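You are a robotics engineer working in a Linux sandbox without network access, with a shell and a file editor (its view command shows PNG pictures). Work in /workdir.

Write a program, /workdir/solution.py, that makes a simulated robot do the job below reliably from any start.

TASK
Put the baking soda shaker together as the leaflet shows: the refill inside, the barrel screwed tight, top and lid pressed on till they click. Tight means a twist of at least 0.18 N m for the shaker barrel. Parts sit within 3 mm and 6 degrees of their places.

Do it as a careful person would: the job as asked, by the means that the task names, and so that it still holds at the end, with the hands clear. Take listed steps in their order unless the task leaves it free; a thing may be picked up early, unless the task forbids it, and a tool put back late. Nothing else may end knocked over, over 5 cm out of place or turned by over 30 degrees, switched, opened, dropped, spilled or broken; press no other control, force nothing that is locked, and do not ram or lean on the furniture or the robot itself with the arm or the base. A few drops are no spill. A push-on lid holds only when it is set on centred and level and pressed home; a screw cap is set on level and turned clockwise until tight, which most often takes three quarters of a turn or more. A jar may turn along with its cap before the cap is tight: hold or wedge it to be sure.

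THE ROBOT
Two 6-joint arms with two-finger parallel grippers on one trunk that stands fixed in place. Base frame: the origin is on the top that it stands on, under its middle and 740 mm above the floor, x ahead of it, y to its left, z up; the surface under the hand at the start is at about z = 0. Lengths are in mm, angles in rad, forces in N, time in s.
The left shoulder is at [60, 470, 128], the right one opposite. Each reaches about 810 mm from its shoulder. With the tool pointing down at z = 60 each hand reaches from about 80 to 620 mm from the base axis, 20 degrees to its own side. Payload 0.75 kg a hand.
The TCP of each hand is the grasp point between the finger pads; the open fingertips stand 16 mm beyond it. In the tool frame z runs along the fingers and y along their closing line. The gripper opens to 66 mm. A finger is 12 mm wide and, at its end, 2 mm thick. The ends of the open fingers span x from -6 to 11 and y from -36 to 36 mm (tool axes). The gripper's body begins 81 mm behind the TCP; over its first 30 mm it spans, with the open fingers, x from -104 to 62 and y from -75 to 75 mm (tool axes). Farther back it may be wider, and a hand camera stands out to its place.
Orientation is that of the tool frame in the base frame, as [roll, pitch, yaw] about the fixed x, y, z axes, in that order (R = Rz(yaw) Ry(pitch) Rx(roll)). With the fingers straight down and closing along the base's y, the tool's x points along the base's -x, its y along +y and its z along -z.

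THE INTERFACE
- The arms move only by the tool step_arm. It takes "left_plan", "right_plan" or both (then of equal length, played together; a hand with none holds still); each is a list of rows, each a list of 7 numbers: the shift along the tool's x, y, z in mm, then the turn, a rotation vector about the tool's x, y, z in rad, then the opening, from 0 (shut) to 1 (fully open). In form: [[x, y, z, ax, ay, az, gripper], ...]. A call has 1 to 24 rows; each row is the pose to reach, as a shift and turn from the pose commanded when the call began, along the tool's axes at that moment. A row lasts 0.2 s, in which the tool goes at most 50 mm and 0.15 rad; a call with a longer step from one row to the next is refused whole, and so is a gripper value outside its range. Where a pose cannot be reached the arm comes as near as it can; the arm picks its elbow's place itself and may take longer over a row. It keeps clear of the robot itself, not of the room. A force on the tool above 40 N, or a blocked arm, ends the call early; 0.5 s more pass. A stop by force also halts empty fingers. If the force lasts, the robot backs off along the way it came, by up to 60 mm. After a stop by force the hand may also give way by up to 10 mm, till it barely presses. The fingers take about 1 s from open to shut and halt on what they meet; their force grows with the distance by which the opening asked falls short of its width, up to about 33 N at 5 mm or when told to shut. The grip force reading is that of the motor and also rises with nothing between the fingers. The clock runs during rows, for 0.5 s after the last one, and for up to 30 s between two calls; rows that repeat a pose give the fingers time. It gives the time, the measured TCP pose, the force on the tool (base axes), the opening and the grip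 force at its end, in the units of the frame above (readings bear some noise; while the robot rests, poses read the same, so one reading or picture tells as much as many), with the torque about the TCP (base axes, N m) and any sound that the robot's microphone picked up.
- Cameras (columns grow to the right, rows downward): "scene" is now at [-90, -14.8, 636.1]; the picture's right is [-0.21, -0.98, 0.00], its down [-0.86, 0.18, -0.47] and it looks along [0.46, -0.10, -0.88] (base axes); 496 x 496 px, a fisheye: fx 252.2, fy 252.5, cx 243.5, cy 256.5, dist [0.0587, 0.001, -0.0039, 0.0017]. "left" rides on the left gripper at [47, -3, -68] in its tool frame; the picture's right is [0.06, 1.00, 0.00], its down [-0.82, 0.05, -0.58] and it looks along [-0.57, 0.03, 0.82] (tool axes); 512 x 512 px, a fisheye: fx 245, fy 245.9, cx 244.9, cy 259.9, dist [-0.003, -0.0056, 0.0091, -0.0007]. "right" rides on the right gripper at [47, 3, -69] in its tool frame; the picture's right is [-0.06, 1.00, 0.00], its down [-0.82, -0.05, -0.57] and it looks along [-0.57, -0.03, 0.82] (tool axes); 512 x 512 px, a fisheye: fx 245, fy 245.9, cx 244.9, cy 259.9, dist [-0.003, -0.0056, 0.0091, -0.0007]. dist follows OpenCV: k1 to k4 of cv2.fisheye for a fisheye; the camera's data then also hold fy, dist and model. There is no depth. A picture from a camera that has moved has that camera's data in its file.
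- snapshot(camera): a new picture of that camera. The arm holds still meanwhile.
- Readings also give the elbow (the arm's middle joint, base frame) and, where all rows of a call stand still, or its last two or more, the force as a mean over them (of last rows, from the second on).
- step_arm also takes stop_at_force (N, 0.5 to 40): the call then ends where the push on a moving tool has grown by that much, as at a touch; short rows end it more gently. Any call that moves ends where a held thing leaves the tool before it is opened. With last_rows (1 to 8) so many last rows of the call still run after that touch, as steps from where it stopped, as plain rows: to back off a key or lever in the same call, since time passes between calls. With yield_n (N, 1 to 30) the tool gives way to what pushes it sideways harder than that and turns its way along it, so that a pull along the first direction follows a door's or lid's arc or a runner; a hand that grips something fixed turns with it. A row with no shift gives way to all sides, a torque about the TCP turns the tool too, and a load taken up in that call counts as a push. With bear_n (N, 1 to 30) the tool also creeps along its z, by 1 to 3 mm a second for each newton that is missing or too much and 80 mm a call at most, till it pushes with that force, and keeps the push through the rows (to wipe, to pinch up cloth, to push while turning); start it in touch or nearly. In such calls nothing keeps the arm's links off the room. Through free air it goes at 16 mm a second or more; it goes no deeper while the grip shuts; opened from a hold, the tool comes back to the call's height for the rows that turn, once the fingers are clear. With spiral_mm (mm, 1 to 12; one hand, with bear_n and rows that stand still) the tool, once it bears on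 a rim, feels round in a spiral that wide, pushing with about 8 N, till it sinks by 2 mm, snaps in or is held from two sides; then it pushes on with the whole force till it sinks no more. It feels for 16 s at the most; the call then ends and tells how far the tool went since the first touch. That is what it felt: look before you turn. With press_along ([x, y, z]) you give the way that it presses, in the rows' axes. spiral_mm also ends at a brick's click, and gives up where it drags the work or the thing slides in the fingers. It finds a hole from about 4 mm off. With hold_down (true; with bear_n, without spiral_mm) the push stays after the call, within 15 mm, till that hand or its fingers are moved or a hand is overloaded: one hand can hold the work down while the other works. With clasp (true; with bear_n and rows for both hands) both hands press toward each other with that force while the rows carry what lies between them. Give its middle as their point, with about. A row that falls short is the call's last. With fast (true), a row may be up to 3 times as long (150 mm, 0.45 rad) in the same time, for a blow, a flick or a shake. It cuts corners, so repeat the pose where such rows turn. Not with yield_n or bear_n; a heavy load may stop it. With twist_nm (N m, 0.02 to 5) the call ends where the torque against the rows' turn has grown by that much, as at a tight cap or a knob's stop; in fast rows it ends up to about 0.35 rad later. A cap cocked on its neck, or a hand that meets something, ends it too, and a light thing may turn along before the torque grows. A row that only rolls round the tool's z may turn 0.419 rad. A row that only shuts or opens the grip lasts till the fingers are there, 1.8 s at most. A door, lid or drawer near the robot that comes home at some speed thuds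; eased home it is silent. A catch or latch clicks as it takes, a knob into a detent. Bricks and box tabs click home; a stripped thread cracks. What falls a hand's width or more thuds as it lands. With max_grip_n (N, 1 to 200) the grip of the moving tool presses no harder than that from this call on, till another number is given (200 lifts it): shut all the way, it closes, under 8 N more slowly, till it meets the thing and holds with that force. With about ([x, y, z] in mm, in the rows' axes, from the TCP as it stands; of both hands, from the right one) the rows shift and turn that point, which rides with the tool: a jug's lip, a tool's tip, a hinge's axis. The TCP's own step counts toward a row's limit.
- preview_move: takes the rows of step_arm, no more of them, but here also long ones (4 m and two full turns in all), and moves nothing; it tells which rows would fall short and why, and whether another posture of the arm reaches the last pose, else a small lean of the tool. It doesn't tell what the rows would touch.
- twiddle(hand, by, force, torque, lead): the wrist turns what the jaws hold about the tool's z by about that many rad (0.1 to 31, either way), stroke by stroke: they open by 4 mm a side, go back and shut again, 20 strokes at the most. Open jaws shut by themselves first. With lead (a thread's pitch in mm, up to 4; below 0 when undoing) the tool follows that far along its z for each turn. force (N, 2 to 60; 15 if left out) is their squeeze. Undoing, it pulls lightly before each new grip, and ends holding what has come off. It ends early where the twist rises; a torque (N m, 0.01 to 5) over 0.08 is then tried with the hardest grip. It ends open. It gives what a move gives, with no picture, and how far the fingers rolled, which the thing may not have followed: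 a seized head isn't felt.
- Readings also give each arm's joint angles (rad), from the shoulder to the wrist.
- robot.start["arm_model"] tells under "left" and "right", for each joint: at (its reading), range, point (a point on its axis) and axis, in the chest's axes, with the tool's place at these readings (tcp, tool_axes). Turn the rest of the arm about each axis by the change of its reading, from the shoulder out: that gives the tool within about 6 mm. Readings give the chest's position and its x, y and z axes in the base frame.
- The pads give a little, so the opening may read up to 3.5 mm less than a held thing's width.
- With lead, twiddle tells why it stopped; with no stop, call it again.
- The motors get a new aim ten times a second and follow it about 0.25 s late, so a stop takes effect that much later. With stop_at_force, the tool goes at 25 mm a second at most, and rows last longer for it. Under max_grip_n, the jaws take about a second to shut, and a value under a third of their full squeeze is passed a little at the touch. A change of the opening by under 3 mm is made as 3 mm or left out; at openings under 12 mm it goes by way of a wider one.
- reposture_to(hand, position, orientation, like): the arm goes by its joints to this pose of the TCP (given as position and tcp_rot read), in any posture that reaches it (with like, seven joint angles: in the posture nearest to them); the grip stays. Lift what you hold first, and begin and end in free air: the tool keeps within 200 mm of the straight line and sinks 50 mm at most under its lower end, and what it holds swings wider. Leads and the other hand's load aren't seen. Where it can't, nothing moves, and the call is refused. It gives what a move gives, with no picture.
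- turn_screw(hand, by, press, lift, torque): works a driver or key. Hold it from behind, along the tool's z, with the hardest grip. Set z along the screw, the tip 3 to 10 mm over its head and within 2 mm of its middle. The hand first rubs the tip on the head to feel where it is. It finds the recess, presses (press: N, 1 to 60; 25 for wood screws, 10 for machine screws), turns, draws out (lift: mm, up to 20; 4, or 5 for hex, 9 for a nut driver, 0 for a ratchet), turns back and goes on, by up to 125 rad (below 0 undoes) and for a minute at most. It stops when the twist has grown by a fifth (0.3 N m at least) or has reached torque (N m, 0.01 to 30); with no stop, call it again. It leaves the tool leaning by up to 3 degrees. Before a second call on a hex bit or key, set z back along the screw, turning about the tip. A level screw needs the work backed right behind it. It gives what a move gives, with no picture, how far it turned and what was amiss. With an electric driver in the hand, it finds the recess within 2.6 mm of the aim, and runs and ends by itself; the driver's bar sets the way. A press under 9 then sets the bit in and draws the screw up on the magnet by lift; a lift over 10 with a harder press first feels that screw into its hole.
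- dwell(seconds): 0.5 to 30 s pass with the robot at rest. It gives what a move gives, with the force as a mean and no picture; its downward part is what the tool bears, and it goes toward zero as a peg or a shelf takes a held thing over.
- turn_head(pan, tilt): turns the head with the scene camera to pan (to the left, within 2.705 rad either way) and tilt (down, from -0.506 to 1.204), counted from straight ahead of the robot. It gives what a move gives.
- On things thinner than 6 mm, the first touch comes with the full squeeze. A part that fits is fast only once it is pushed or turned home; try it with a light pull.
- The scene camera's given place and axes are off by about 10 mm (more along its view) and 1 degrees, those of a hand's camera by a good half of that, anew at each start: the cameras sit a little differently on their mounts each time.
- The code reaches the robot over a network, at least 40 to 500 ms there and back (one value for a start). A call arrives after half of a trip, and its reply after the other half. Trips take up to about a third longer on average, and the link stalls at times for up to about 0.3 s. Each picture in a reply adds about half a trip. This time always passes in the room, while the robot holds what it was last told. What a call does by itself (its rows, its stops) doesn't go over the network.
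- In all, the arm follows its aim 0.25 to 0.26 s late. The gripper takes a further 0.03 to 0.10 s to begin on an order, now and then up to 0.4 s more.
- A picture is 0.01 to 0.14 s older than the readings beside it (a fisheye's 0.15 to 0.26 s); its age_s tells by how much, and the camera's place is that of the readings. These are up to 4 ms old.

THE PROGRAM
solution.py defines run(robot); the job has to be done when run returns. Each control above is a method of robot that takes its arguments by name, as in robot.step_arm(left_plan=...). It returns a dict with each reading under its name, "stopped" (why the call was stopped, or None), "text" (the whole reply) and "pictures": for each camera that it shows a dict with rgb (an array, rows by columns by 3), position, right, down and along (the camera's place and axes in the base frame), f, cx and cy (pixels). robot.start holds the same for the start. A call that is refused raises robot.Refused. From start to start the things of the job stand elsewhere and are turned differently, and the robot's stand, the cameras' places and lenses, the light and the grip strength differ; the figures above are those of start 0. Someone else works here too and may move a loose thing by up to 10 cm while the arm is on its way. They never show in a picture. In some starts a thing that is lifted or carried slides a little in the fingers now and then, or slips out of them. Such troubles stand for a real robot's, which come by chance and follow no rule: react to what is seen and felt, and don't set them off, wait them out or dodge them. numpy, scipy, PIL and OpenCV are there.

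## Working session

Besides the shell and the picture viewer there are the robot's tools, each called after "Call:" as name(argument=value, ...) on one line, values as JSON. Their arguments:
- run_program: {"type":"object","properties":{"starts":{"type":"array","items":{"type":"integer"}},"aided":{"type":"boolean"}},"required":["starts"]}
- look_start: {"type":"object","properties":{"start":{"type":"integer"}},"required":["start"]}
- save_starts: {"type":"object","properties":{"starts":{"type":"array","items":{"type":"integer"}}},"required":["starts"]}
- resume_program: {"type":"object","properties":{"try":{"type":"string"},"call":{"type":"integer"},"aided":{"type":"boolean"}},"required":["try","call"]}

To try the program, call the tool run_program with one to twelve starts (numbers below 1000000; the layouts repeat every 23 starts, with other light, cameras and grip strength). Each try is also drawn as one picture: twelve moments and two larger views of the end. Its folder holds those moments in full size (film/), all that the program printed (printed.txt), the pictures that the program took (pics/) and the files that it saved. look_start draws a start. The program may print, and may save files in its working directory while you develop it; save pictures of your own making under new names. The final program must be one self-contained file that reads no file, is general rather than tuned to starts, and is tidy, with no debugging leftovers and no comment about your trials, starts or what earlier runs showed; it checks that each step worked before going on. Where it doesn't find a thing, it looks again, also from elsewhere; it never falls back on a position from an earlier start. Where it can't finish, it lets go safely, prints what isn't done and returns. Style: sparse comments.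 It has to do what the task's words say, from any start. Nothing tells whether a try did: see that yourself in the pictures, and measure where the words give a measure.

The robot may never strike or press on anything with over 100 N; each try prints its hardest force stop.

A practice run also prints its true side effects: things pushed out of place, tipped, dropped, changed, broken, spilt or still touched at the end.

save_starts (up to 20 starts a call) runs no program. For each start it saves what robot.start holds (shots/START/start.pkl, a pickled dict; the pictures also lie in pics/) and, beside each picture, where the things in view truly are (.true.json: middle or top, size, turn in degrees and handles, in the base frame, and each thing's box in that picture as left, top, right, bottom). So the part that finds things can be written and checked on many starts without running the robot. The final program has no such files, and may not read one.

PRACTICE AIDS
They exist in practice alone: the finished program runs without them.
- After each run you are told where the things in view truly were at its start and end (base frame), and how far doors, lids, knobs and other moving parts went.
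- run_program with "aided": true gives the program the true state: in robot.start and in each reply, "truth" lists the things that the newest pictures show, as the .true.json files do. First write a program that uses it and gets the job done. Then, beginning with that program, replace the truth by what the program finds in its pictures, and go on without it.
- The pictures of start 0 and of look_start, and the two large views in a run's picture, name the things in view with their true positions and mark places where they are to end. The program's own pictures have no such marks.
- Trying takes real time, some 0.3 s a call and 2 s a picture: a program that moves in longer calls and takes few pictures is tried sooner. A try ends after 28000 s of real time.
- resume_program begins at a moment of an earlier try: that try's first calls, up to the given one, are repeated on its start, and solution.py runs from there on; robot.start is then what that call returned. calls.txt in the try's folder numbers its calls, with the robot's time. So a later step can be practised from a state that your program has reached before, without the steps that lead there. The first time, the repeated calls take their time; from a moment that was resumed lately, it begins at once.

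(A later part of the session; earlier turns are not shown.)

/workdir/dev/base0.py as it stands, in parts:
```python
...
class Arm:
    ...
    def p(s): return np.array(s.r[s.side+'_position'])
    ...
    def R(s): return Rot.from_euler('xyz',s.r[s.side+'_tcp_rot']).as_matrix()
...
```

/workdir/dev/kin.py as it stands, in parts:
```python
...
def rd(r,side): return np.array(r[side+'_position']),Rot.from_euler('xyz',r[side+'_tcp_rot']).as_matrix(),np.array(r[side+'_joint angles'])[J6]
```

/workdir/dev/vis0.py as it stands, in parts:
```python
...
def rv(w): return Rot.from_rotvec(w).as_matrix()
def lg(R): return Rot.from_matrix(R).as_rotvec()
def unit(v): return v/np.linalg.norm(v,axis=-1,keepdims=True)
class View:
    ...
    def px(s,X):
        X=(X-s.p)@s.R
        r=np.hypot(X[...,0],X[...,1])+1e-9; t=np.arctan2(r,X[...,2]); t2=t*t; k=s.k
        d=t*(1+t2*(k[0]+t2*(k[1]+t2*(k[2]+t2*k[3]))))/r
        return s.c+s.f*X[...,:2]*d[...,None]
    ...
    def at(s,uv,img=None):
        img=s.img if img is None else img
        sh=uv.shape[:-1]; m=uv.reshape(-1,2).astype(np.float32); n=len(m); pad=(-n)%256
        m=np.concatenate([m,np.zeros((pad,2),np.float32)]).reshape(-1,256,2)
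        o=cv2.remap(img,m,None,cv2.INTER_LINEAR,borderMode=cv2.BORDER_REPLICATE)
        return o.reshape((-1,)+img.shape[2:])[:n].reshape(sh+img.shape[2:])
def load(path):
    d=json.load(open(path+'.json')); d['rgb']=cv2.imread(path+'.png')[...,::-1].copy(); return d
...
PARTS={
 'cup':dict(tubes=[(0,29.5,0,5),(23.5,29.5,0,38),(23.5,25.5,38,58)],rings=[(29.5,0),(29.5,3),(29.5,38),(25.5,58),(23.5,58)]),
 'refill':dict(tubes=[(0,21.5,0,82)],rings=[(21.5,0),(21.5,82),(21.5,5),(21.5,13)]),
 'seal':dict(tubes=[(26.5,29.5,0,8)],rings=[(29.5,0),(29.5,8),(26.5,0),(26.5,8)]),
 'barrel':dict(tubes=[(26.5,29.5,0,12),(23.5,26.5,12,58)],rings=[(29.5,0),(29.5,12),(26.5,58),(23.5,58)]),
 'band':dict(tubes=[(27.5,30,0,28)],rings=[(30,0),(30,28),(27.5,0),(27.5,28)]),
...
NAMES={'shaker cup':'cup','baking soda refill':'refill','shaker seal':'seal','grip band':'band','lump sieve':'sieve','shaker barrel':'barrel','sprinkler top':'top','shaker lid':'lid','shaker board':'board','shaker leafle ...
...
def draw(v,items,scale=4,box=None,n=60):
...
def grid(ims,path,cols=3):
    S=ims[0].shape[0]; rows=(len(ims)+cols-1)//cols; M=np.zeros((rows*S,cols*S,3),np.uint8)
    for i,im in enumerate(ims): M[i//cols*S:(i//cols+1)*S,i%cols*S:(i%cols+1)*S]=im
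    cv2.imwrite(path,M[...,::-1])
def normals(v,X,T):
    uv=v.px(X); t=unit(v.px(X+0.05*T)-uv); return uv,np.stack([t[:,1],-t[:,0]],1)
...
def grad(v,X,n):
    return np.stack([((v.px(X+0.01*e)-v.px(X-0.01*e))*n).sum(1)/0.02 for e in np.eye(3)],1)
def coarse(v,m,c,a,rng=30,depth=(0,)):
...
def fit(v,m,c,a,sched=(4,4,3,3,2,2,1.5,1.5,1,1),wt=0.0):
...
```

```bash
cd /workdir; cat > dev/calfing2.py <<'EOF'
import sys; sys.path.insert(0,'/workdir/dev')
from vis0 import *
import pickle
from scipy.optimize import least_squares
np.set_printoptions(suppress=True,linewidth=200,precision=2)
cams=pickle.load(open('/tmp/cams.pkl','rb'))
E=np.array([[[-5.5,0,13],[-15,1,-48]],[[4.5,0,15.5],[-4,0,15.5]],[[7,2.5,13],[27,20,-22]]],float)
NS=[24,8,18]
def pts(E,w):
    X=[];T=[];S=[]
    for sg in(1,-1):
        for (a,b),n,k in zip(E,NS,range(3)):
            t=np.linspace(0,1,n)[:,None]; X.append((a+(b-a)*t+[0,w/2,0])*[1,sg,1]); T.append(np.tile(unit(b-a)*[1,sg,1],(n,1))*sg*(1,1,-1)[k])
    return np.concatenate(X),np.concatenate(T)
def setp(v,x):
    if not hasattr(v,'p0'): v.p0=v.p.copy(); v.R0=v.R.copy()
    v.p=v.p0+x[:3]; v.R=rv(x[3:6]/100)@v.R0
def search(v,X,T,rng):
    uv,n=normals(v,X,T); offs=np.arange(-rng,rng+.1,0.5)
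    P=uv[:,None]+offs[None,:,None]*n[:,None]
    lum=v.img.mean(2); a=v.at(P+0.5*n[:,None],lum); b=v.at(P-0.5*n[:,None],lum); dk=v.at(P-2.5*n[:,None],lum)
    G=(a-b)/(dk+15)*np.exp(-0.5*(offs/rng)**2); k=G[:,1:-1].argmax(1)+1; i=np.arange(len(k))
    D=a-b
    for _ in range(2):
        k=np.clip(k+(D[i,k+1]>D[i,k])*1-(D[i,k-1]>D[i,k])*1,1,len(offs)-2)
    A,B,C=D[i,k-1],D[i,k],D[i,k+1]
    d=offs[k]+np.clip(0.25*(A-C)/np.minimum(A-2*B+C,-1e-6),-.5,.5)
    return uv+d[:,None]*n,n,np.clip(G[i,k]/0.2,0,1)
xs=np.zeros((len(cams),6))
def fitcam(i,sched):
    L=cams[i][1]; x=xs[i]
    for rng in sched:
        obs=[]
        for v,w in L[:1] if rng>8 else L:
            setp(v,x); X,T=pts(E,w); obs.append((v,X,w)+search(v,X,T,rng))
        def f(x):
            o=[]
            for v,X,w,q,n,g in obs: setp(v,x); o.append(((v.px(X)-q)*n).sum(1)*g)
            return np.concatenate(o+[x[:3]/5*0.3,x[3:]/0.6*0.3])
        x=least_squares(f,x,loss='soft_l1' if rng>8 else 'cauchy',f_scale=max(rng/8,.4),max_nfev=15).x
    xs[i]=x; return obs
for it in range(7):
    O=[fitcam(i,(30,20,12,6) if it<2 else (5,3)) for i in range(len(cams))]
    good=[i for i in range(len(cams))]
    def f(z):
        E1=z[:18].reshape(3,2,3); X6=z[18:].reshape(-1,6); o=[]
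        for i in good:
            for v,X,w,q,n,g in O[i]:
                setp(v,X6[i]); o.append(((v.px(pts(E1,w)[0])-q)*n).sum(1)*g*(2 if i<2 else 1))
        d=unit(E[:,1]-E[:,0])
        return np.concatenate(o+[X6[:,:3].ravel()/5*.3,X6[:,3:].ravel()/.6*.3,((E1-E)*d[:,None]).sum(2).ravel()*10,(E1-E).ravel()*.02])
    from scipy.sparse import lil_matrix
    z=np.r_[E.ravel(),xs.ravel()]; m=len(f(z)); Sp=lil_matrix((m,len(z))); r=0
    for i in good:
        k=sum(len(o[1]) for o in O[i]); Sp[r:r+k,:18]=1; Sp[r:r+k,18+6*i:24+6*i]=1; r+=k
    for off in(0,3):
        for i in good:
            for j in range(3): Sp[r,18+6*i+off+j]=1; r+=1
    Sp[r:,:18]=1
    res=least_squares(f,z,jac_sparsity=Sp,loss='cauchy',f_scale=.5,max_nfev=12,x_scale='jac',tr_options=dict(atol=1e-10,btol=1e-10,maxiter=2000)); z=res.x
    E=z[:18].reshape(3,2,3); xs=z[18:].reshape(-1,6); print(it,np.median(abs(res.fun)),E.ravel(),xs.mean(0),xs.std(0))
print(xs[:12])
pickle.dump((E,xs),open('/tmp/fing.pkl','wb'))
ims=[]
for i,j in ((0,0),(0,2),(1,3),(5,0),(8,0),(13,0)):
    v,w=cams[i][1][j]; setp(v,xs[i]); im=cv2.resize((255*(v.rgb/255.)**.6).astype(np.uint8),(640,640))
    for q in (v.px(pts(E,w)[0])+.5)*1.25-.5: cv2.circle(im,(int(q[0]*16),int(q[1]*16)),20,(255,0,255),-1,cv2.LINE_AA,4)
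    ims.append(im)
grid(ims,'/tmp/a.png',3)
EOF
time python3 dev/calfing2.py
```

```text
0 0.16467934906475168 [ -5.65   0.22  13.03 -14.93   0.99 -48.01   4.5    0.28  15.79  -4.     0.14  15.8    6.94   2.65  13.04  26.95  20.28 -21.89] [-10.44   0.9   22.83  -1.88  -2.78   1.93] [ 6.7  13.54 10.2  16.13 15.36  9.52]
1 0.19599745071477448 [ -5.75   0.34  13.04 -14.85   1.   -48.03   4.49   0.71  16.67  -4.     0.39  16.17   7.09   2.26  12.92  26.9   20.39 -21.87] [-14.12   2.9   26.65  -0.6    0.07   4.07] [ 7.33 15.09 14.1  18.07 16.67 11.92]
2 0.07647286047948987 [ -5.95   0.5   13.07 -14.85   1.08 -48.02   4.45   1.11  17.43  -4.01   0.39  16.41   7.07   2.25  12.91  26.89  20.33 -21.9 ] [-14.03   2.76  26.54  -0.94   0.09   3.92] [ 7.31 15.1  14.03 18.03 16.54 11.73]
3 0.07288322065003797 [ -6.01   0.55  13.08 -14.86   1.12 -48.02   4.41   1.29  17.64  -3.97   0.17  16.21   7.04   2.33  12.93  26.88  20.38 -21.89] [-14.05   2.64  26.29  -1.16   0.19   3.8 ] [ 7.46 15.11 14.46 18.11 16.64 11.62]
4 0.07189319158081517 [ -6.04   0.56  13.09 -14.82   1.12 -48.03   4.42   1.26  17.59  -3.98   0.11  16.3    7.03   2.43  12.98  26.86  20.42 -21.88] [-13.96   2.58  26.08  -1.42   0.07   3.72] [ 7.41 14.94 14.65 17.79 16.66 11.45]
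5 0.07107119543314538 [ -6.03   0.55  13.09 -14.79   1.12 -48.03   4.39   1.27  17.78  -3.96  -0.    16.26   7.08   2.29  12.93  26.84  20.47 -21.87] [-13.87   2.6   25.98  -1.51   0.06   3.72] [ 7.5  14.85 14.74 17.6  16.93 11.27]
6 0.07009832617114858 [ -6.03   0.55  13.09 -14.77   1.12 -48.04   4.35   1.26  17.97  -3.95   0.02  16.23   7.09   2.28  12.93  26.83  20.52 -21.86] [-13.82   2.52  26.17  -1.66  -0.22   3.6 ] [ 7.55 14.82 14.62 17.61 17.27 11.27]
[[ -7.87  -8.85  19.11  -8.52  -7.2    7.8 ]
 [-20.31  13.53  41.1    8.75  -4.73  11.37]
 [-27.72  -1.98 -23.39  -0.25  12.82  -2.64]
 [-23.84  -2.91  26.86   0.56  14.02  -2.02]
 [ -5.22  -4.78  34.03 -10.18   0.11  11.45]
 [-10.46  11.47  22.41  15.75   4.1   -0.49]
 [-18.89  -0.98  19.75  -3.17   0.25   5.32]
 [-19.84   4.2   35.55  -2.53  -3.12   2.89]
 [ 13.1  -23.43  55.91 -10.21 -79.14 -25.85]
 [-19.13  -0.54  34.81 -15.52   6.97   3.18]
 [-12.11 -26.19  22.74 -29.47 -10.99 -16.86]
 [ -8.09   0.21  39.45 -13.43  -1.03  -0.01]]
real	0m27.658s
user	0m27.570s
sys	0m0.238s
```

View /tmp/a.png

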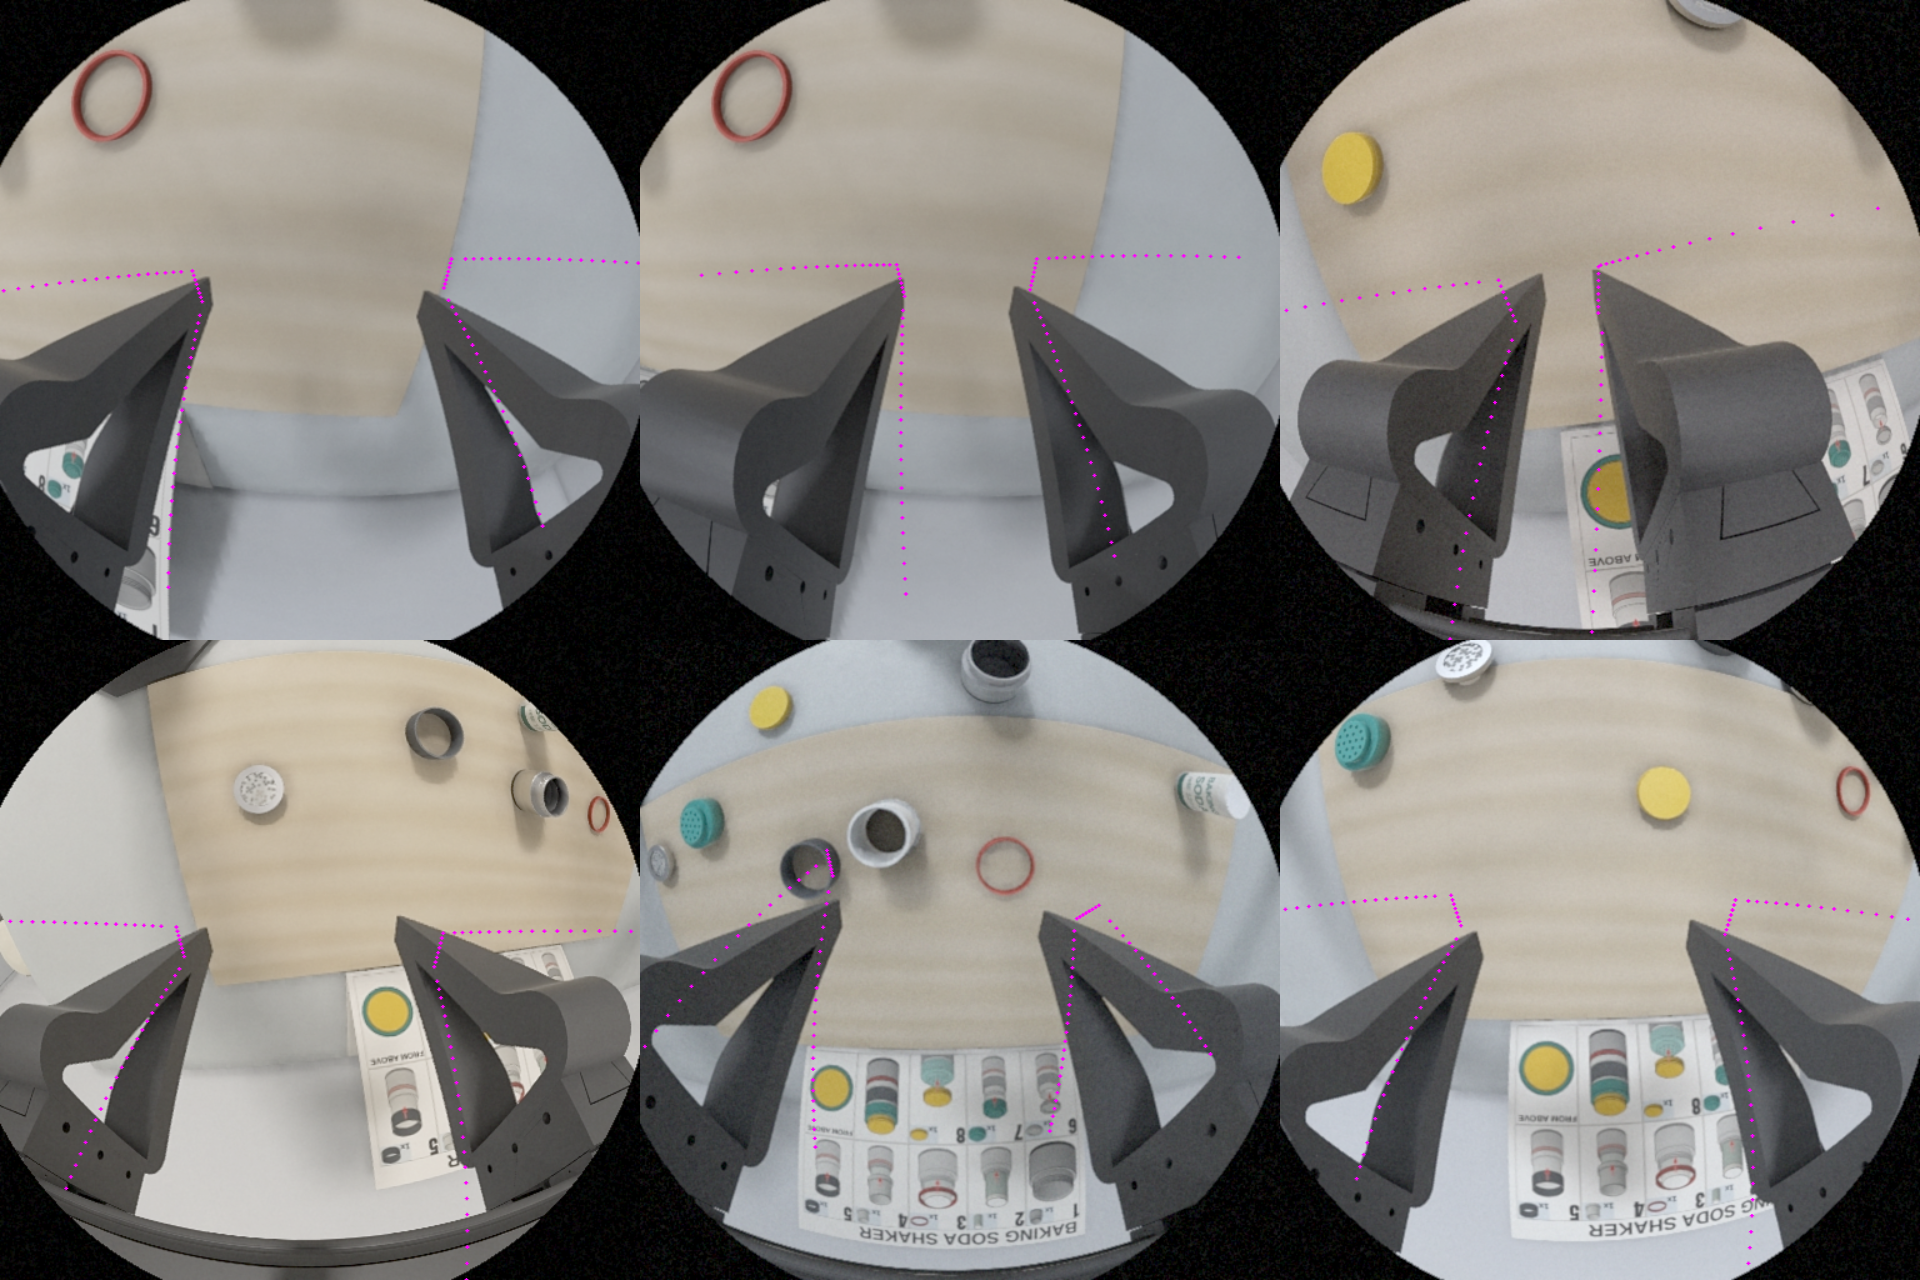

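```bash
cd /workdir; python3 - <<'EOF'
s=open('dev/calfing2.py').read()
s=s.replace("[[7,2.5,13],[27,20,-22]]","[[6,3,12],[15,16,-28]]")
s=s.replace("*sg*(1,1,-1)[k])","*sg*(-1,-1,1)[k]*SG)").replace("NS=[24,8,18]","NS=[24,8,18]; SG=1")
s=s.replace("xs=np.zeros((len(cams),6))","""xs=np.zeros((len(cams),6))
v=cams[0][1][0][0]; X,T=pts(E,66); uv,n=normals(v,X,T); print(np.c_[uv,n][[0,23,24,31,32,49,50,73,74,82,99]])
if len(sys.argv)>1: sys.exit()""")
open('dev/calfing2.py','w').write(s)
EOF
python3 dev/calfing2.py x
```

```text
[[321.43 255.34  -0.95   0.31]
 [361.3  409.88  -0.98   0.18]
 [325.26 231.07  -0.97  -0.24]
 [320.73 248.98  -0.97  -0.25]
 [335.59 232.63   0.44  -0.9 ]
 [426.71 281.43   0.51  -0.86]
 [160.22 247.44   0.93   0.38]
 [110.43 401.76   0.97   0.23]
 [159.04 222.55   0.99  -0.12]
 [148.68 223.05  -0.36  -0.93]
 [ 53.67 263.96  -0.43  -0.9 ]]
```

```bash
cd /workdir; time python3 dev/calfing2.py | tail -19
```

```text
0 0.12234061306666598 [ -4.52   0.24  12.85 -22.28   4.35 -46.25   4.5   -0.    13.75  -4.    -0.1   13.57   6.02   3.36  12.12  14.94  18.26 -28.16] [-1.04  0.61 -2.61 -0.11 -0.23  0.44] [4.74 3.42 7.09 1.06 1.07 1.96]
1 0.10313314823228573 [ -3.62  -0.06  12.56 -24.99   5.96 -45.31   4.51  -0.07  13.09  -3.98  -0.11  12.85   6.46   2.58  11.93  14.26  20.17 -27.6 ] [-0.88  0.12 -3.42 -0.35 -0.01 -0.06] [5.05 3.2  6.86 0.6  0.58 0.61]
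2 0.09916284668134301 [ -3.62  -0.06  12.56 -25.     5.96 -45.31   4.51  -0.07  13.17  -3.98  -0.08  12.84   6.45   2.61  11.94  14.26  20.17 -27.6 ] [-0.87  0.14 -3.41 -0.34 -0.02 -0.04] [5.06 3.18 6.85 0.59 0.58 0.61]
3 0.09711027943774805 [ -3.62  -0.05  12.57 -25.     5.97 -45.31   4.51  -0.07  13.17  -3.99  -0.06  12.89   6.44   2.64  11.95  14.26  20.18 -27.6 ] [-0.87  0.14 -3.41 -0.34 -0.01 -0.04] [5.06 3.18 6.84 0.59 0.58 0.62]
4 0.09732705969795931 [ -3.62  -0.05  12.57 -25.     5.97 -45.3    4.51  -0.07  13.16  -3.99  -0.07  12.89   6.44   2.65  11.95  14.26  20.18 -27.6 ] [-0.88  0.14 -3.42 -0.34 -0.   -0.04] [5.06 3.19 6.85 0.59 0.58 0.62]
5 0.09778739755566704 [ -3.62  -0.06  12.57 -25.     5.97 -45.31   4.51  -0.06  13.17  -3.99  -0.07  12.9    6.44   2.66  11.96  14.26  20.18 -27.59] [-0.88  0.14 -3.42 -0.34 -0.01 -0.04] [5.06 3.18 6.85 0.59 0.58 0.62]
6 0.09797855644624814 [ -3.62  -0.06  12.56 -25.     5.97 -45.3    4.51  -0.07  13.15  -3.99  -0.07  12.89   6.44   2.67  11.96  14.26  20.18 -27.59] [-0.88  0.14 -3.42 -0.34 -0.   -0.04] [5.06 3.19 6.85 0.59 0.57 0.61]
[[  0.44  -4.64   1.06  -0.07  -0.47  -0.31]
 [ -0.53   7.32  -4.95   0.17  -0.44   0.7 ]
 [  0.31   0.03  -6.7   -0.8   -0.04   0.45]
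 [ -0.9   -0.9   -9.74  -1.37  -0.96   1.46]
 [ -3.11   1.41   0.38  -1.03   0.96  -0.13]
 [  5.79   3.2  -10.22   0.27   0.34   0.68]
 [  0.39  -4.75   1.13  -0.31  -0.55  -0.68]
 [ -0.38   6.9   -5.31   0.08  -0.44   0.52]
 [ -3.37   2.21  -6.78   0.76   0.93   0.17]
 [  3.05   3.78  -7.27  -0.56  -0.51  -0.11]
 [  3.     0.31 -12.82  -2.23  -0.35  -0.79]
 [ -9.24  -3.15  25.61  -0.7   -0.57   0.72]]
real	0m27.292s
user	0m27.295s
sys	0m0.183s
```

```bash
cd /workdir; cat >> dev/vis0.py <<'EOF'
FINGER=np.array([[[-3.62,-0.06,12.56],[-25.0,5.97,-45.3]],[[4.51,-0.07,13.15],[-3.99,-0.07,12.89]],[[6.44,2.67,11.96],[14.26,20.18,-27.59]]])+[0.7,0,3.3]
def finger_pts(w):
    X=[];T=[]
    for sg in(1,-1):
        for (a,b),n,k in zip(FINGER,(24,8,18),(-1,-1,1)):
            X.append((np.linspace(a,b,n)+[0,w/2,0])*[1,sg,1]); T.append(np.tile(unit(b-a)*[1,sg,1]*sg*k,(n,1)))
    return np.concatenate(X),np.concatenate(T)
def mount(pic,p,R,w):
    v=View(pic); v.p=R.T@(v.p-p); v.R=R.T@v.R; X,T=finger_pts(w); R0=v.R.copy()
    lum=np.log(v.img.mean(2)+10); n=normals(v,X,T)[1]; soft=cv2.GaussianBlur(lum,(0,0),2)
    g=np.arange(-18,18.1,1.5); D=np.stack(np.meshgrid(g[3:-3],g[3:-3],g),-1).reshape(-1,3)
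    uv=v.px(X[::2]-D[:,None]); sc=np.minimum(v.at(uv+3*n[::2],soft)-v.at(uv-3*n[::2],soft),0.8).mean(1)
    v.p=v.p+D[sc.argmax()]; lum=v.img.mean(2)
    for rng in(5,4,3,2,2,2):
        uv,n=normals(v,X,T); offs=np.arange(-rng,rng+.1,.5); P=uv[:,None]+offs[:,None]*n[:,None]
        G=v.at(P+.5*n[:,None],lum)-v.at(P-.5*n[:,None],lum); k=G[:,1:-1].argmax(1)+1; i=np.arange(len(k))
        A,B,C=G[i,k-1],G[i,k],G[i,k+1]; d=offs[k]+np.clip(.25*(A-C)/np.minimum(A-2*B+C,-1e-6),-.5,.5)
        wt=np.clip(B/10,0,1)/(1+(4*d/rng)**2); Gr=grad(v,X,n); J=-np.hstack([Gr,np.cross(X-v.p,Gr)])
        H=J.T@(J*wt[:,None]); b=J.T@(wt*d); H[3:,3:]+=np.eye(3)*2500; b[3:]-=2500*lg(v.R@R0.T)
        x=np.linalg.solve(H,b); v.p=v.p+x[:3]; v.R=rv(x[3:])@v.R
    return v.p,v.R,np.mean(abs(d)<0.6),lg(v.R@R0.T)
EOF
cat > /tmp/a4.py <<'EOF'
import sys; sys.path.insert(0,'/workdir/dev')
from vis0 import *
from kin import *
import pickle,glob
np.set_printoptions(suppress=True,linewidth=200,precision=1,formatter={'float':lambda x:'%5.1f'%x})
O=[]
for s in range(23):
    st=pickle.load(open(f'shots/{s}/start.pkl','rb'))
    for side in('left','right'):
        p,R,q=rd(st,side); m=mount(st['pictures'][side],p,R,st[side+'_width']); O.append([*(m[0]-[47,-2.85 if side=='left' else 2.8,-68.5]),*np.degrees(m[3]),m[2]])
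O=np.array(O); print(O.mean(0),np.median(O,0),O.std(0),O.min(0),O.max(0),np.sort(O[:,6])[:6]*100)
log=pickle.load(open('runs/006_start10/log.pkl','rb'))
sn=[(i,l) for i,l in enumerate(log) if l[0]=='snap']
i,l=sn[0]; p,R,q=rd(log[i-1][4],'left'); mp,mR,_,_=mount(l[4]['pictures']['left'],p,R,66)
m=PARTS['cup']; c0=np.array([276,-10,9.])
for i,l in sn[14:]:
    p,R,q=rd(log[i-1][4],'left'); v=View(l[4]['pictures']['left']); v.p=p+R@mp; v.R=R@mR
    s,c,a=coarse(v,m,c0,np.array([0,0,1.]),40,np.arange(-16,17,4)); c,a,info=fit(v,m,c,a)
    print('cmd',l[2]-c0,'read',p-c0,'rot',np.degrees(lg(R@l[3].T)),'top err',c+58*a-c0-[0,0,58],'tilt',np.degrees(a[:2]),round(s,3))
EOF
python3 /tmp/a4.py
```

```text
[ -0.3   0.1  -0.8  -0.2  -0.0  -0.0   1.0] [  0.8  -0.3  -1.6  -0.2   0.0  -0.0   1.0] [  5.1   3.1   5.5   0.3   0.3   0.3   0.0] [-12.3  -5.0 -10.2  -1.2  -0.9  -0.7   1.0] [  8.0   7.3  12.6   0.4   0.7   0.8   1.0] [ 96.0  96.0  96.0  96.0  96.0  97.0]
cmd [  0.0  -0.0 116.0] read [ -0.7   0.5 113.2] rot [  0.3   0.1   0.3] top err [  4.0   0.4  -4.6] tilt [ -0.9  -0.7] 0.072
cmd [  0.0  -0.0  91.0] read [ -0.5   0.3  92.5] rot [ -0.3  -0.1   0.3] top err [  3.6  -0.4  -4.0] tilt [ -1.0  -1.3] 0.072
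cmd [  0.0   0.0 116.0] read [ -1.6   2.4 107.3] rot [  0.7   0.4   0.2] top err [  3.8   0.0  -4.4] tilt [ -0.8  -0.8] 0.074
cmd [  0.0  -0.0  91.0] read [  0.0   0.0  93.0] rot [ -0.3  -0.1   0.2] top err [  3.9  -0.4  -4.2] tilt [ -1.0  -1.3] 0.072
cmd [  0.0   0.0 116.0] read [ -0.8   1.6 110.8] rot [  0.6   0.3   0.1] top err [  3.9  -1.1  -7.0] tilt [ -1.5  -2.1] 0.073
cmd [  0.0  -0.0  91.0] read [ -0.1   0.7  92.7] rot [ -0.1  -0.0   0.2] top err [  4.1  -0.4  -4.2] tilt [ -0.9  -1.2] 0.072
cmd [  0.0   0.0 116.0] read [ -1.0   1.5 109.5] rot [  0.6   0.3   0.1] top err [  4.2  -0.2  -4.2] tilt [ -0.6  -0.6] 0.074
cmd [  0.0  -0.0  91.0] read [ -0.2   0.7  92.1] rot [ -0.2  -0.1   0.2] top err [  3.9  -0.4  -4.0] tilt [ -1.0  -1.1] 0.071
cmd [  0.0   0.0 116.0] read [ -1.3   2.7 107.3] rot [  0.8   0.3   0.2] top err [  4.2   0.3  -3.7] tilt [ -0.9  -0.8] 0.071
cmd [  0.0  -0.0  91.0] read [ -0.8   1.7  89.6] rot [ -0.0   0.0   0.2] top err [  3.6  -0.7  -5.0] tilt [ -1.1  -1.4] 0.071
cmd [  0.0   0.0 116.0] read [ -1.2   2.0 108.9] rot [  0.6   0.3   0.1] top err [  4.1  -0.3  -4.7] tilt [ -0.8  -1.1] 0.073
cmd [  0.0  -0.0  91.0] read [ -0.2   0.7  91.6] rot [ -0.2  -0.1   0.2] top err [  3.9  -0.2  -4.1] tilt [ -0.9  -1.0] 0.072
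cmd [  8.0   0.0  91.0] read [  5.8   0.9  91.5] rot [ -0.2  -0.2   0.1] top err [  3.6  -0.2  -4.1] tilt [ -0.6  -1.0] 0.07
cmd [  0.0   0.0  91.0] read [  0.8   0.2  88.7] rot [  0.1  -0.0   0.0] top err [  3.5  -0.1  -5.5] tilt [ -1.0  -1.4] 0.072
cmd [ -8.0   0.0  91.0] read [ -7.6   0.4  82.4] rot [  0.8   0.3  -0.0] top err [  3.5  -0.4  -3.7] tilt [ -1.5  -1.8] 0.07
cmd [  0.0   0.0  91.0] read [ -1.3   1.1  85.8] rot [  0.4   0.1   0.2] top err [  3.7  -1.6  -7.1] tilt [ -1.3  -2.0] 0.07
cmd [  0.0   8.0  91.0] read [ -2.2   8.0  80.4] rot [  1.0   0.4   0.1] top err [  5.2  -0.6  -6.6] tilt [ -0.1  -2.0] 0.069
cmd [  0.0  -0.0  91.0] read [  0.4   1.9  92.8] rot [ -0.2  -0.2   0.1] top err [  3.8  -0.1  -4.0] tilt [ -1.0  -1.2] 0.07
cmd [  0.0  -8.0  91.0] read [  0.6  -6.0  92.0] rot [ -0.2  -0.2   0.1] top err [  3.8  -0.5  -4.3] tilt [ -0.5  -1.0] 0.074
cmd [  0.0   0.0  91.0] read [ -1.7  -0.6  80.2] rot [  1.0   0.4   0.1] top err [  5.1  -1.2  -9.3] tilt [ -0.6  -2.6] 0.072
cmd [  0.0   0.0 101.0] read [ -1.9   1.5  87.2] rot [  1.7   0.6   0.3] top err [  1.8  -0.5  -3.6] tilt [ -1.0  -1.8] 0.079
cmd [  0.0   0.0 101.0] read [ -1.6   0.4  89.6] rot [  1.2   0.4  -0.5] top err [  2.4  -0.4  -3.5] tilt [ -0.9  -1.8] 0.073
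cmd [  0.0   0.0 101.0] read [ -0.8   0.3  90.6] rot [  1.1   0.3  -0.4] top err [  4.7   0.5  -4.0] tilt [ -0.9  -1.5] 0.073
cmd [  0.0   0.0 101.0] read [ -1.3   1.0  91.5] rot [  1.2   0.4  -0.4] top err [  5.7   2.7  -7.1] tilt [ -0.3  -1.2] 0.072
cmd [  0.0   0.0 101.0] read [ -0.8   0.5  92.6] rot [  1.0   0.2  -0.4] top err [  4.6   4.0  -6.6] tilt [ -0.2  -0.5] 0.078
```

```bash
cd /workdir; cat > dev/calprof.py <<'EOF'
import sys; sys.path.insert(0,'/workdir/dev')
from vis0 import *
from kin import *
import pickle
np.set_printoptions(suppress=True,linewidth=200,precision=2)
P={
 'cup':(dict(R=29.5,H=58,zs=38,rn=25.5,ri=23.5,zf=3,rf=29.3,ri2=23.5),lambda p:dict(tubes=[(0,p['R'],0,4),(p['ri'],p['R'],0,p['zs']),(p['ri'],p['rn'],p['zs'],p['H'])],rings=[(p['rf'],0),(p['R'],p['zf']),(p['R'],p['zs']),(p['rn'],p['H']),(p['ri'],p['H'])])),
 'refill':(dict(R=21.5,H=82,z1=5,z2=13),lambda p:dict(tubes=[(0,p['R'],0,p['H'])],rings=[(p['R'],0),(p['R'],p['H']),(p['R'],p['z1']),(p['R'],p['z2'])])),
 'seal':(dict(R=29.5,H=8,ri=26.5),lambda p:dict(tubes=[(p['ri'],p['R'],0,p['H'])],rings=[(p['R'],0),(p['R'],p['H']),(p['ri'],0),(p['ri'],p['H'])])),
 'barrel':(dict(R=29.5,H=58,zs=12,ro=26.5,ri=23.5,zi=12),lambda p:dict(tubes=[(26.5,p['R'],0,p['zs']),(p['ri'],p['ro'],p['zi'],p['H'])],rings=[(p['R'],0),(p['R'],p['zs']),(p['ro'],p['H']),(p['ri'],p['H']),(p['ri'],p['zi'])])),
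 'band':(dict(R=30,H=28,ri=27.5),lambda p:dict(tubes=[(p['ri'],p['R'],0,p['H'])],rings=[(p['R'],0),(p['R'],p['H']),(p['ri'],0),(p['ri'],p['H'])])),
 'sieve':(dict(R=26.5,H=15,zs=8,rp=22,ri=18.5),lambda p:dict(tubes=[(0,p['rp'],0,p['zs']),(0,p['R'],p['zs'],p['H'])],rings=[(p['rp'],0),(p['R'],p['zs']),(p['R'],p['H']),(p['ri'],p['H'])])),
 'top':(dict(R=30,H=31,zs=23,rb=22),lambda p:dict(tubes=[(0,p['R'],0,p['zs']),(0,p['rb'],p['zs'],p['H'])],rings=[(p['R'],0),(p['R'],p['zs']),(p['rb'],p['H'])])),
 'lid':(dict(R=25,H=12.5),lambda p:dict(tubes=[(0,p['R'],0,p['H'])],rings=[(p['R'],0),(p['R'],p['H'])])),
}
views={k:[] for k in P}
for run,s in (('003_start19',19),('005_start7',7),('006_start10',10)):
    st=pickle.load(open(f'shots/{s}/start.pkl','rb')); log=pickle.load(open(f'runs/{run}/log.pkl','rb'))
    M={side:mount(st['pictures'][side],*rd(st,side)[:2],66) for side in('left','right')}
    last={}; cnt=0
    for l in log:
        if l[0]=='step': last=l[4]; continue
        side=l[1]
        if side not in l[4]['pictures']: continue
        v=View(l[4]['pictures'][side]); p,R,q=rd(last,side); v.p=p+R@M[side][0]; v.R=R@M[side][1]
        if last[side+'_width']<60: continue
        for t in l[4]['truth']:
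            n=NAMES[t['name']]
            if n not in P: continue
            c=np.array(t['centre']); uv=v.px(c); d=np.linalg.norm(c-v.p)
            if d>190 or abs(uv[0]-250)>45 or uv[1]>330 or uv[1]<60 or (n=='top' and s==19) or (n=='cup' and s==10 and len(views[n])>6): continue
            a=np.array([0,0,1.])
            if t['tilt']>5: a=np.array([-np.sin(np.radians(t['tilt'])),0,np.cos(np.radians(t['tilt']))])
            m=P[n][1](P[n][0]); s_,c,a=coarse(v,m,c-a*P[n][0]['H']/2,a,40,np.arange(-16,17,4)); c,a,info=fit(v,m,c,a,wt=3000)
            views[n].append([v,c,a])
ims=[]
for n,(p,mk) in P.items():
    p0=dict(p); keys=list(p)
    for it in range(6):
        H=np.zeros((len(keys),)*2); b=np.zeros(len(keys))
        for V in views[n]:
            v,c,a=V; m=mk(p); c,a,info=fit(v,m,c,a,sched=(1.5,1,1),wt=300); V[1:]=c,a
            K=np.zeros((len(info['d']),len(keys)))
            for j,k in enumerate(keys):
                m2=mk({**p,k:p[k]+1})
                for i in np.unique(info['I']):
                    s=info['I']==i
                    dr,dz=(np.subtract(m2['rings'][i],m['rings'][i]) if i<100 else (m2['tubes'][i-100][1]-m['tubes'][i-100][1],0))
                    K[s,j]=(info['G'][s]*(info['O'][s]*dr+a*dz)).sum(1)
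            w=np.sqrt(info['w']); J=info['J']*w[:,None]; K=K*w[:,None]; K=K-J@np.linalg.lstsq(J,K,rcond=None)[0]
            H+=K.T@K; b+=K.T@(w*info['d'])
        pr=np.array([1e5 if k=='R' else 30 if k=='H' else 2 for k in keys])
        x=np.linalg.solve(H+np.diag(pr),b+pr*np.array([p0[k]-p[k] for k in keys]))
        for k,dx in zip(keys,x): p[k]+=dx
    print(n,len(views[n]),{k:round(float(x),2) for k,x in p.items()})
    V=sorted(views[n],key=lambda V:abs(unit(V[0].p-V[1])@V[2]))
    ims+= [draw(V[0][0],[(mk(p),*V[0][1:])],500)]+([draw(V[-1][0],[(mk(p),*V[-1][1:])],500)] if n in('cup','barrel','sieve','top') else [])
grid(ims,'/tmp/a.png',4)
EOF
python3 dev/calprof.py
```

```text
cup 7 {'R': 29.5, 'H': 58.04, 'zs': 38.82, 'rn': 25.48, 'ri': 23.36, 'zf': 4.11, 'rf': 29.34, 'ri2': 23.5}
refill 3 {'R': 21.5, 'H': 82.14, 'z1': 4.27, 'z2': 11.67}
seal 3 {'R': 29.5, 'H': 7.96, 'ri': 26.98}
barrel 3 {'R': 29.5, 'H': 58.11, 'zs': 12.13, 'ro': 26.49, 'ri': 23.13, 'zi': 10.93}
band 3 {'R': 30.0, 'H': 28.07, 'ri': 27.96}
sieve 3 {'R': 26.5, 'H': 14.97, 'zs': 7.64, 'rp': 22.05, 'ri': 18.97}
top 2 {'R': 30.0, 'H': 31.24, 'zs': 23.12, 'rb': 21.63}
lid 3 {'R': 25.0, 'H': 12.7}
```

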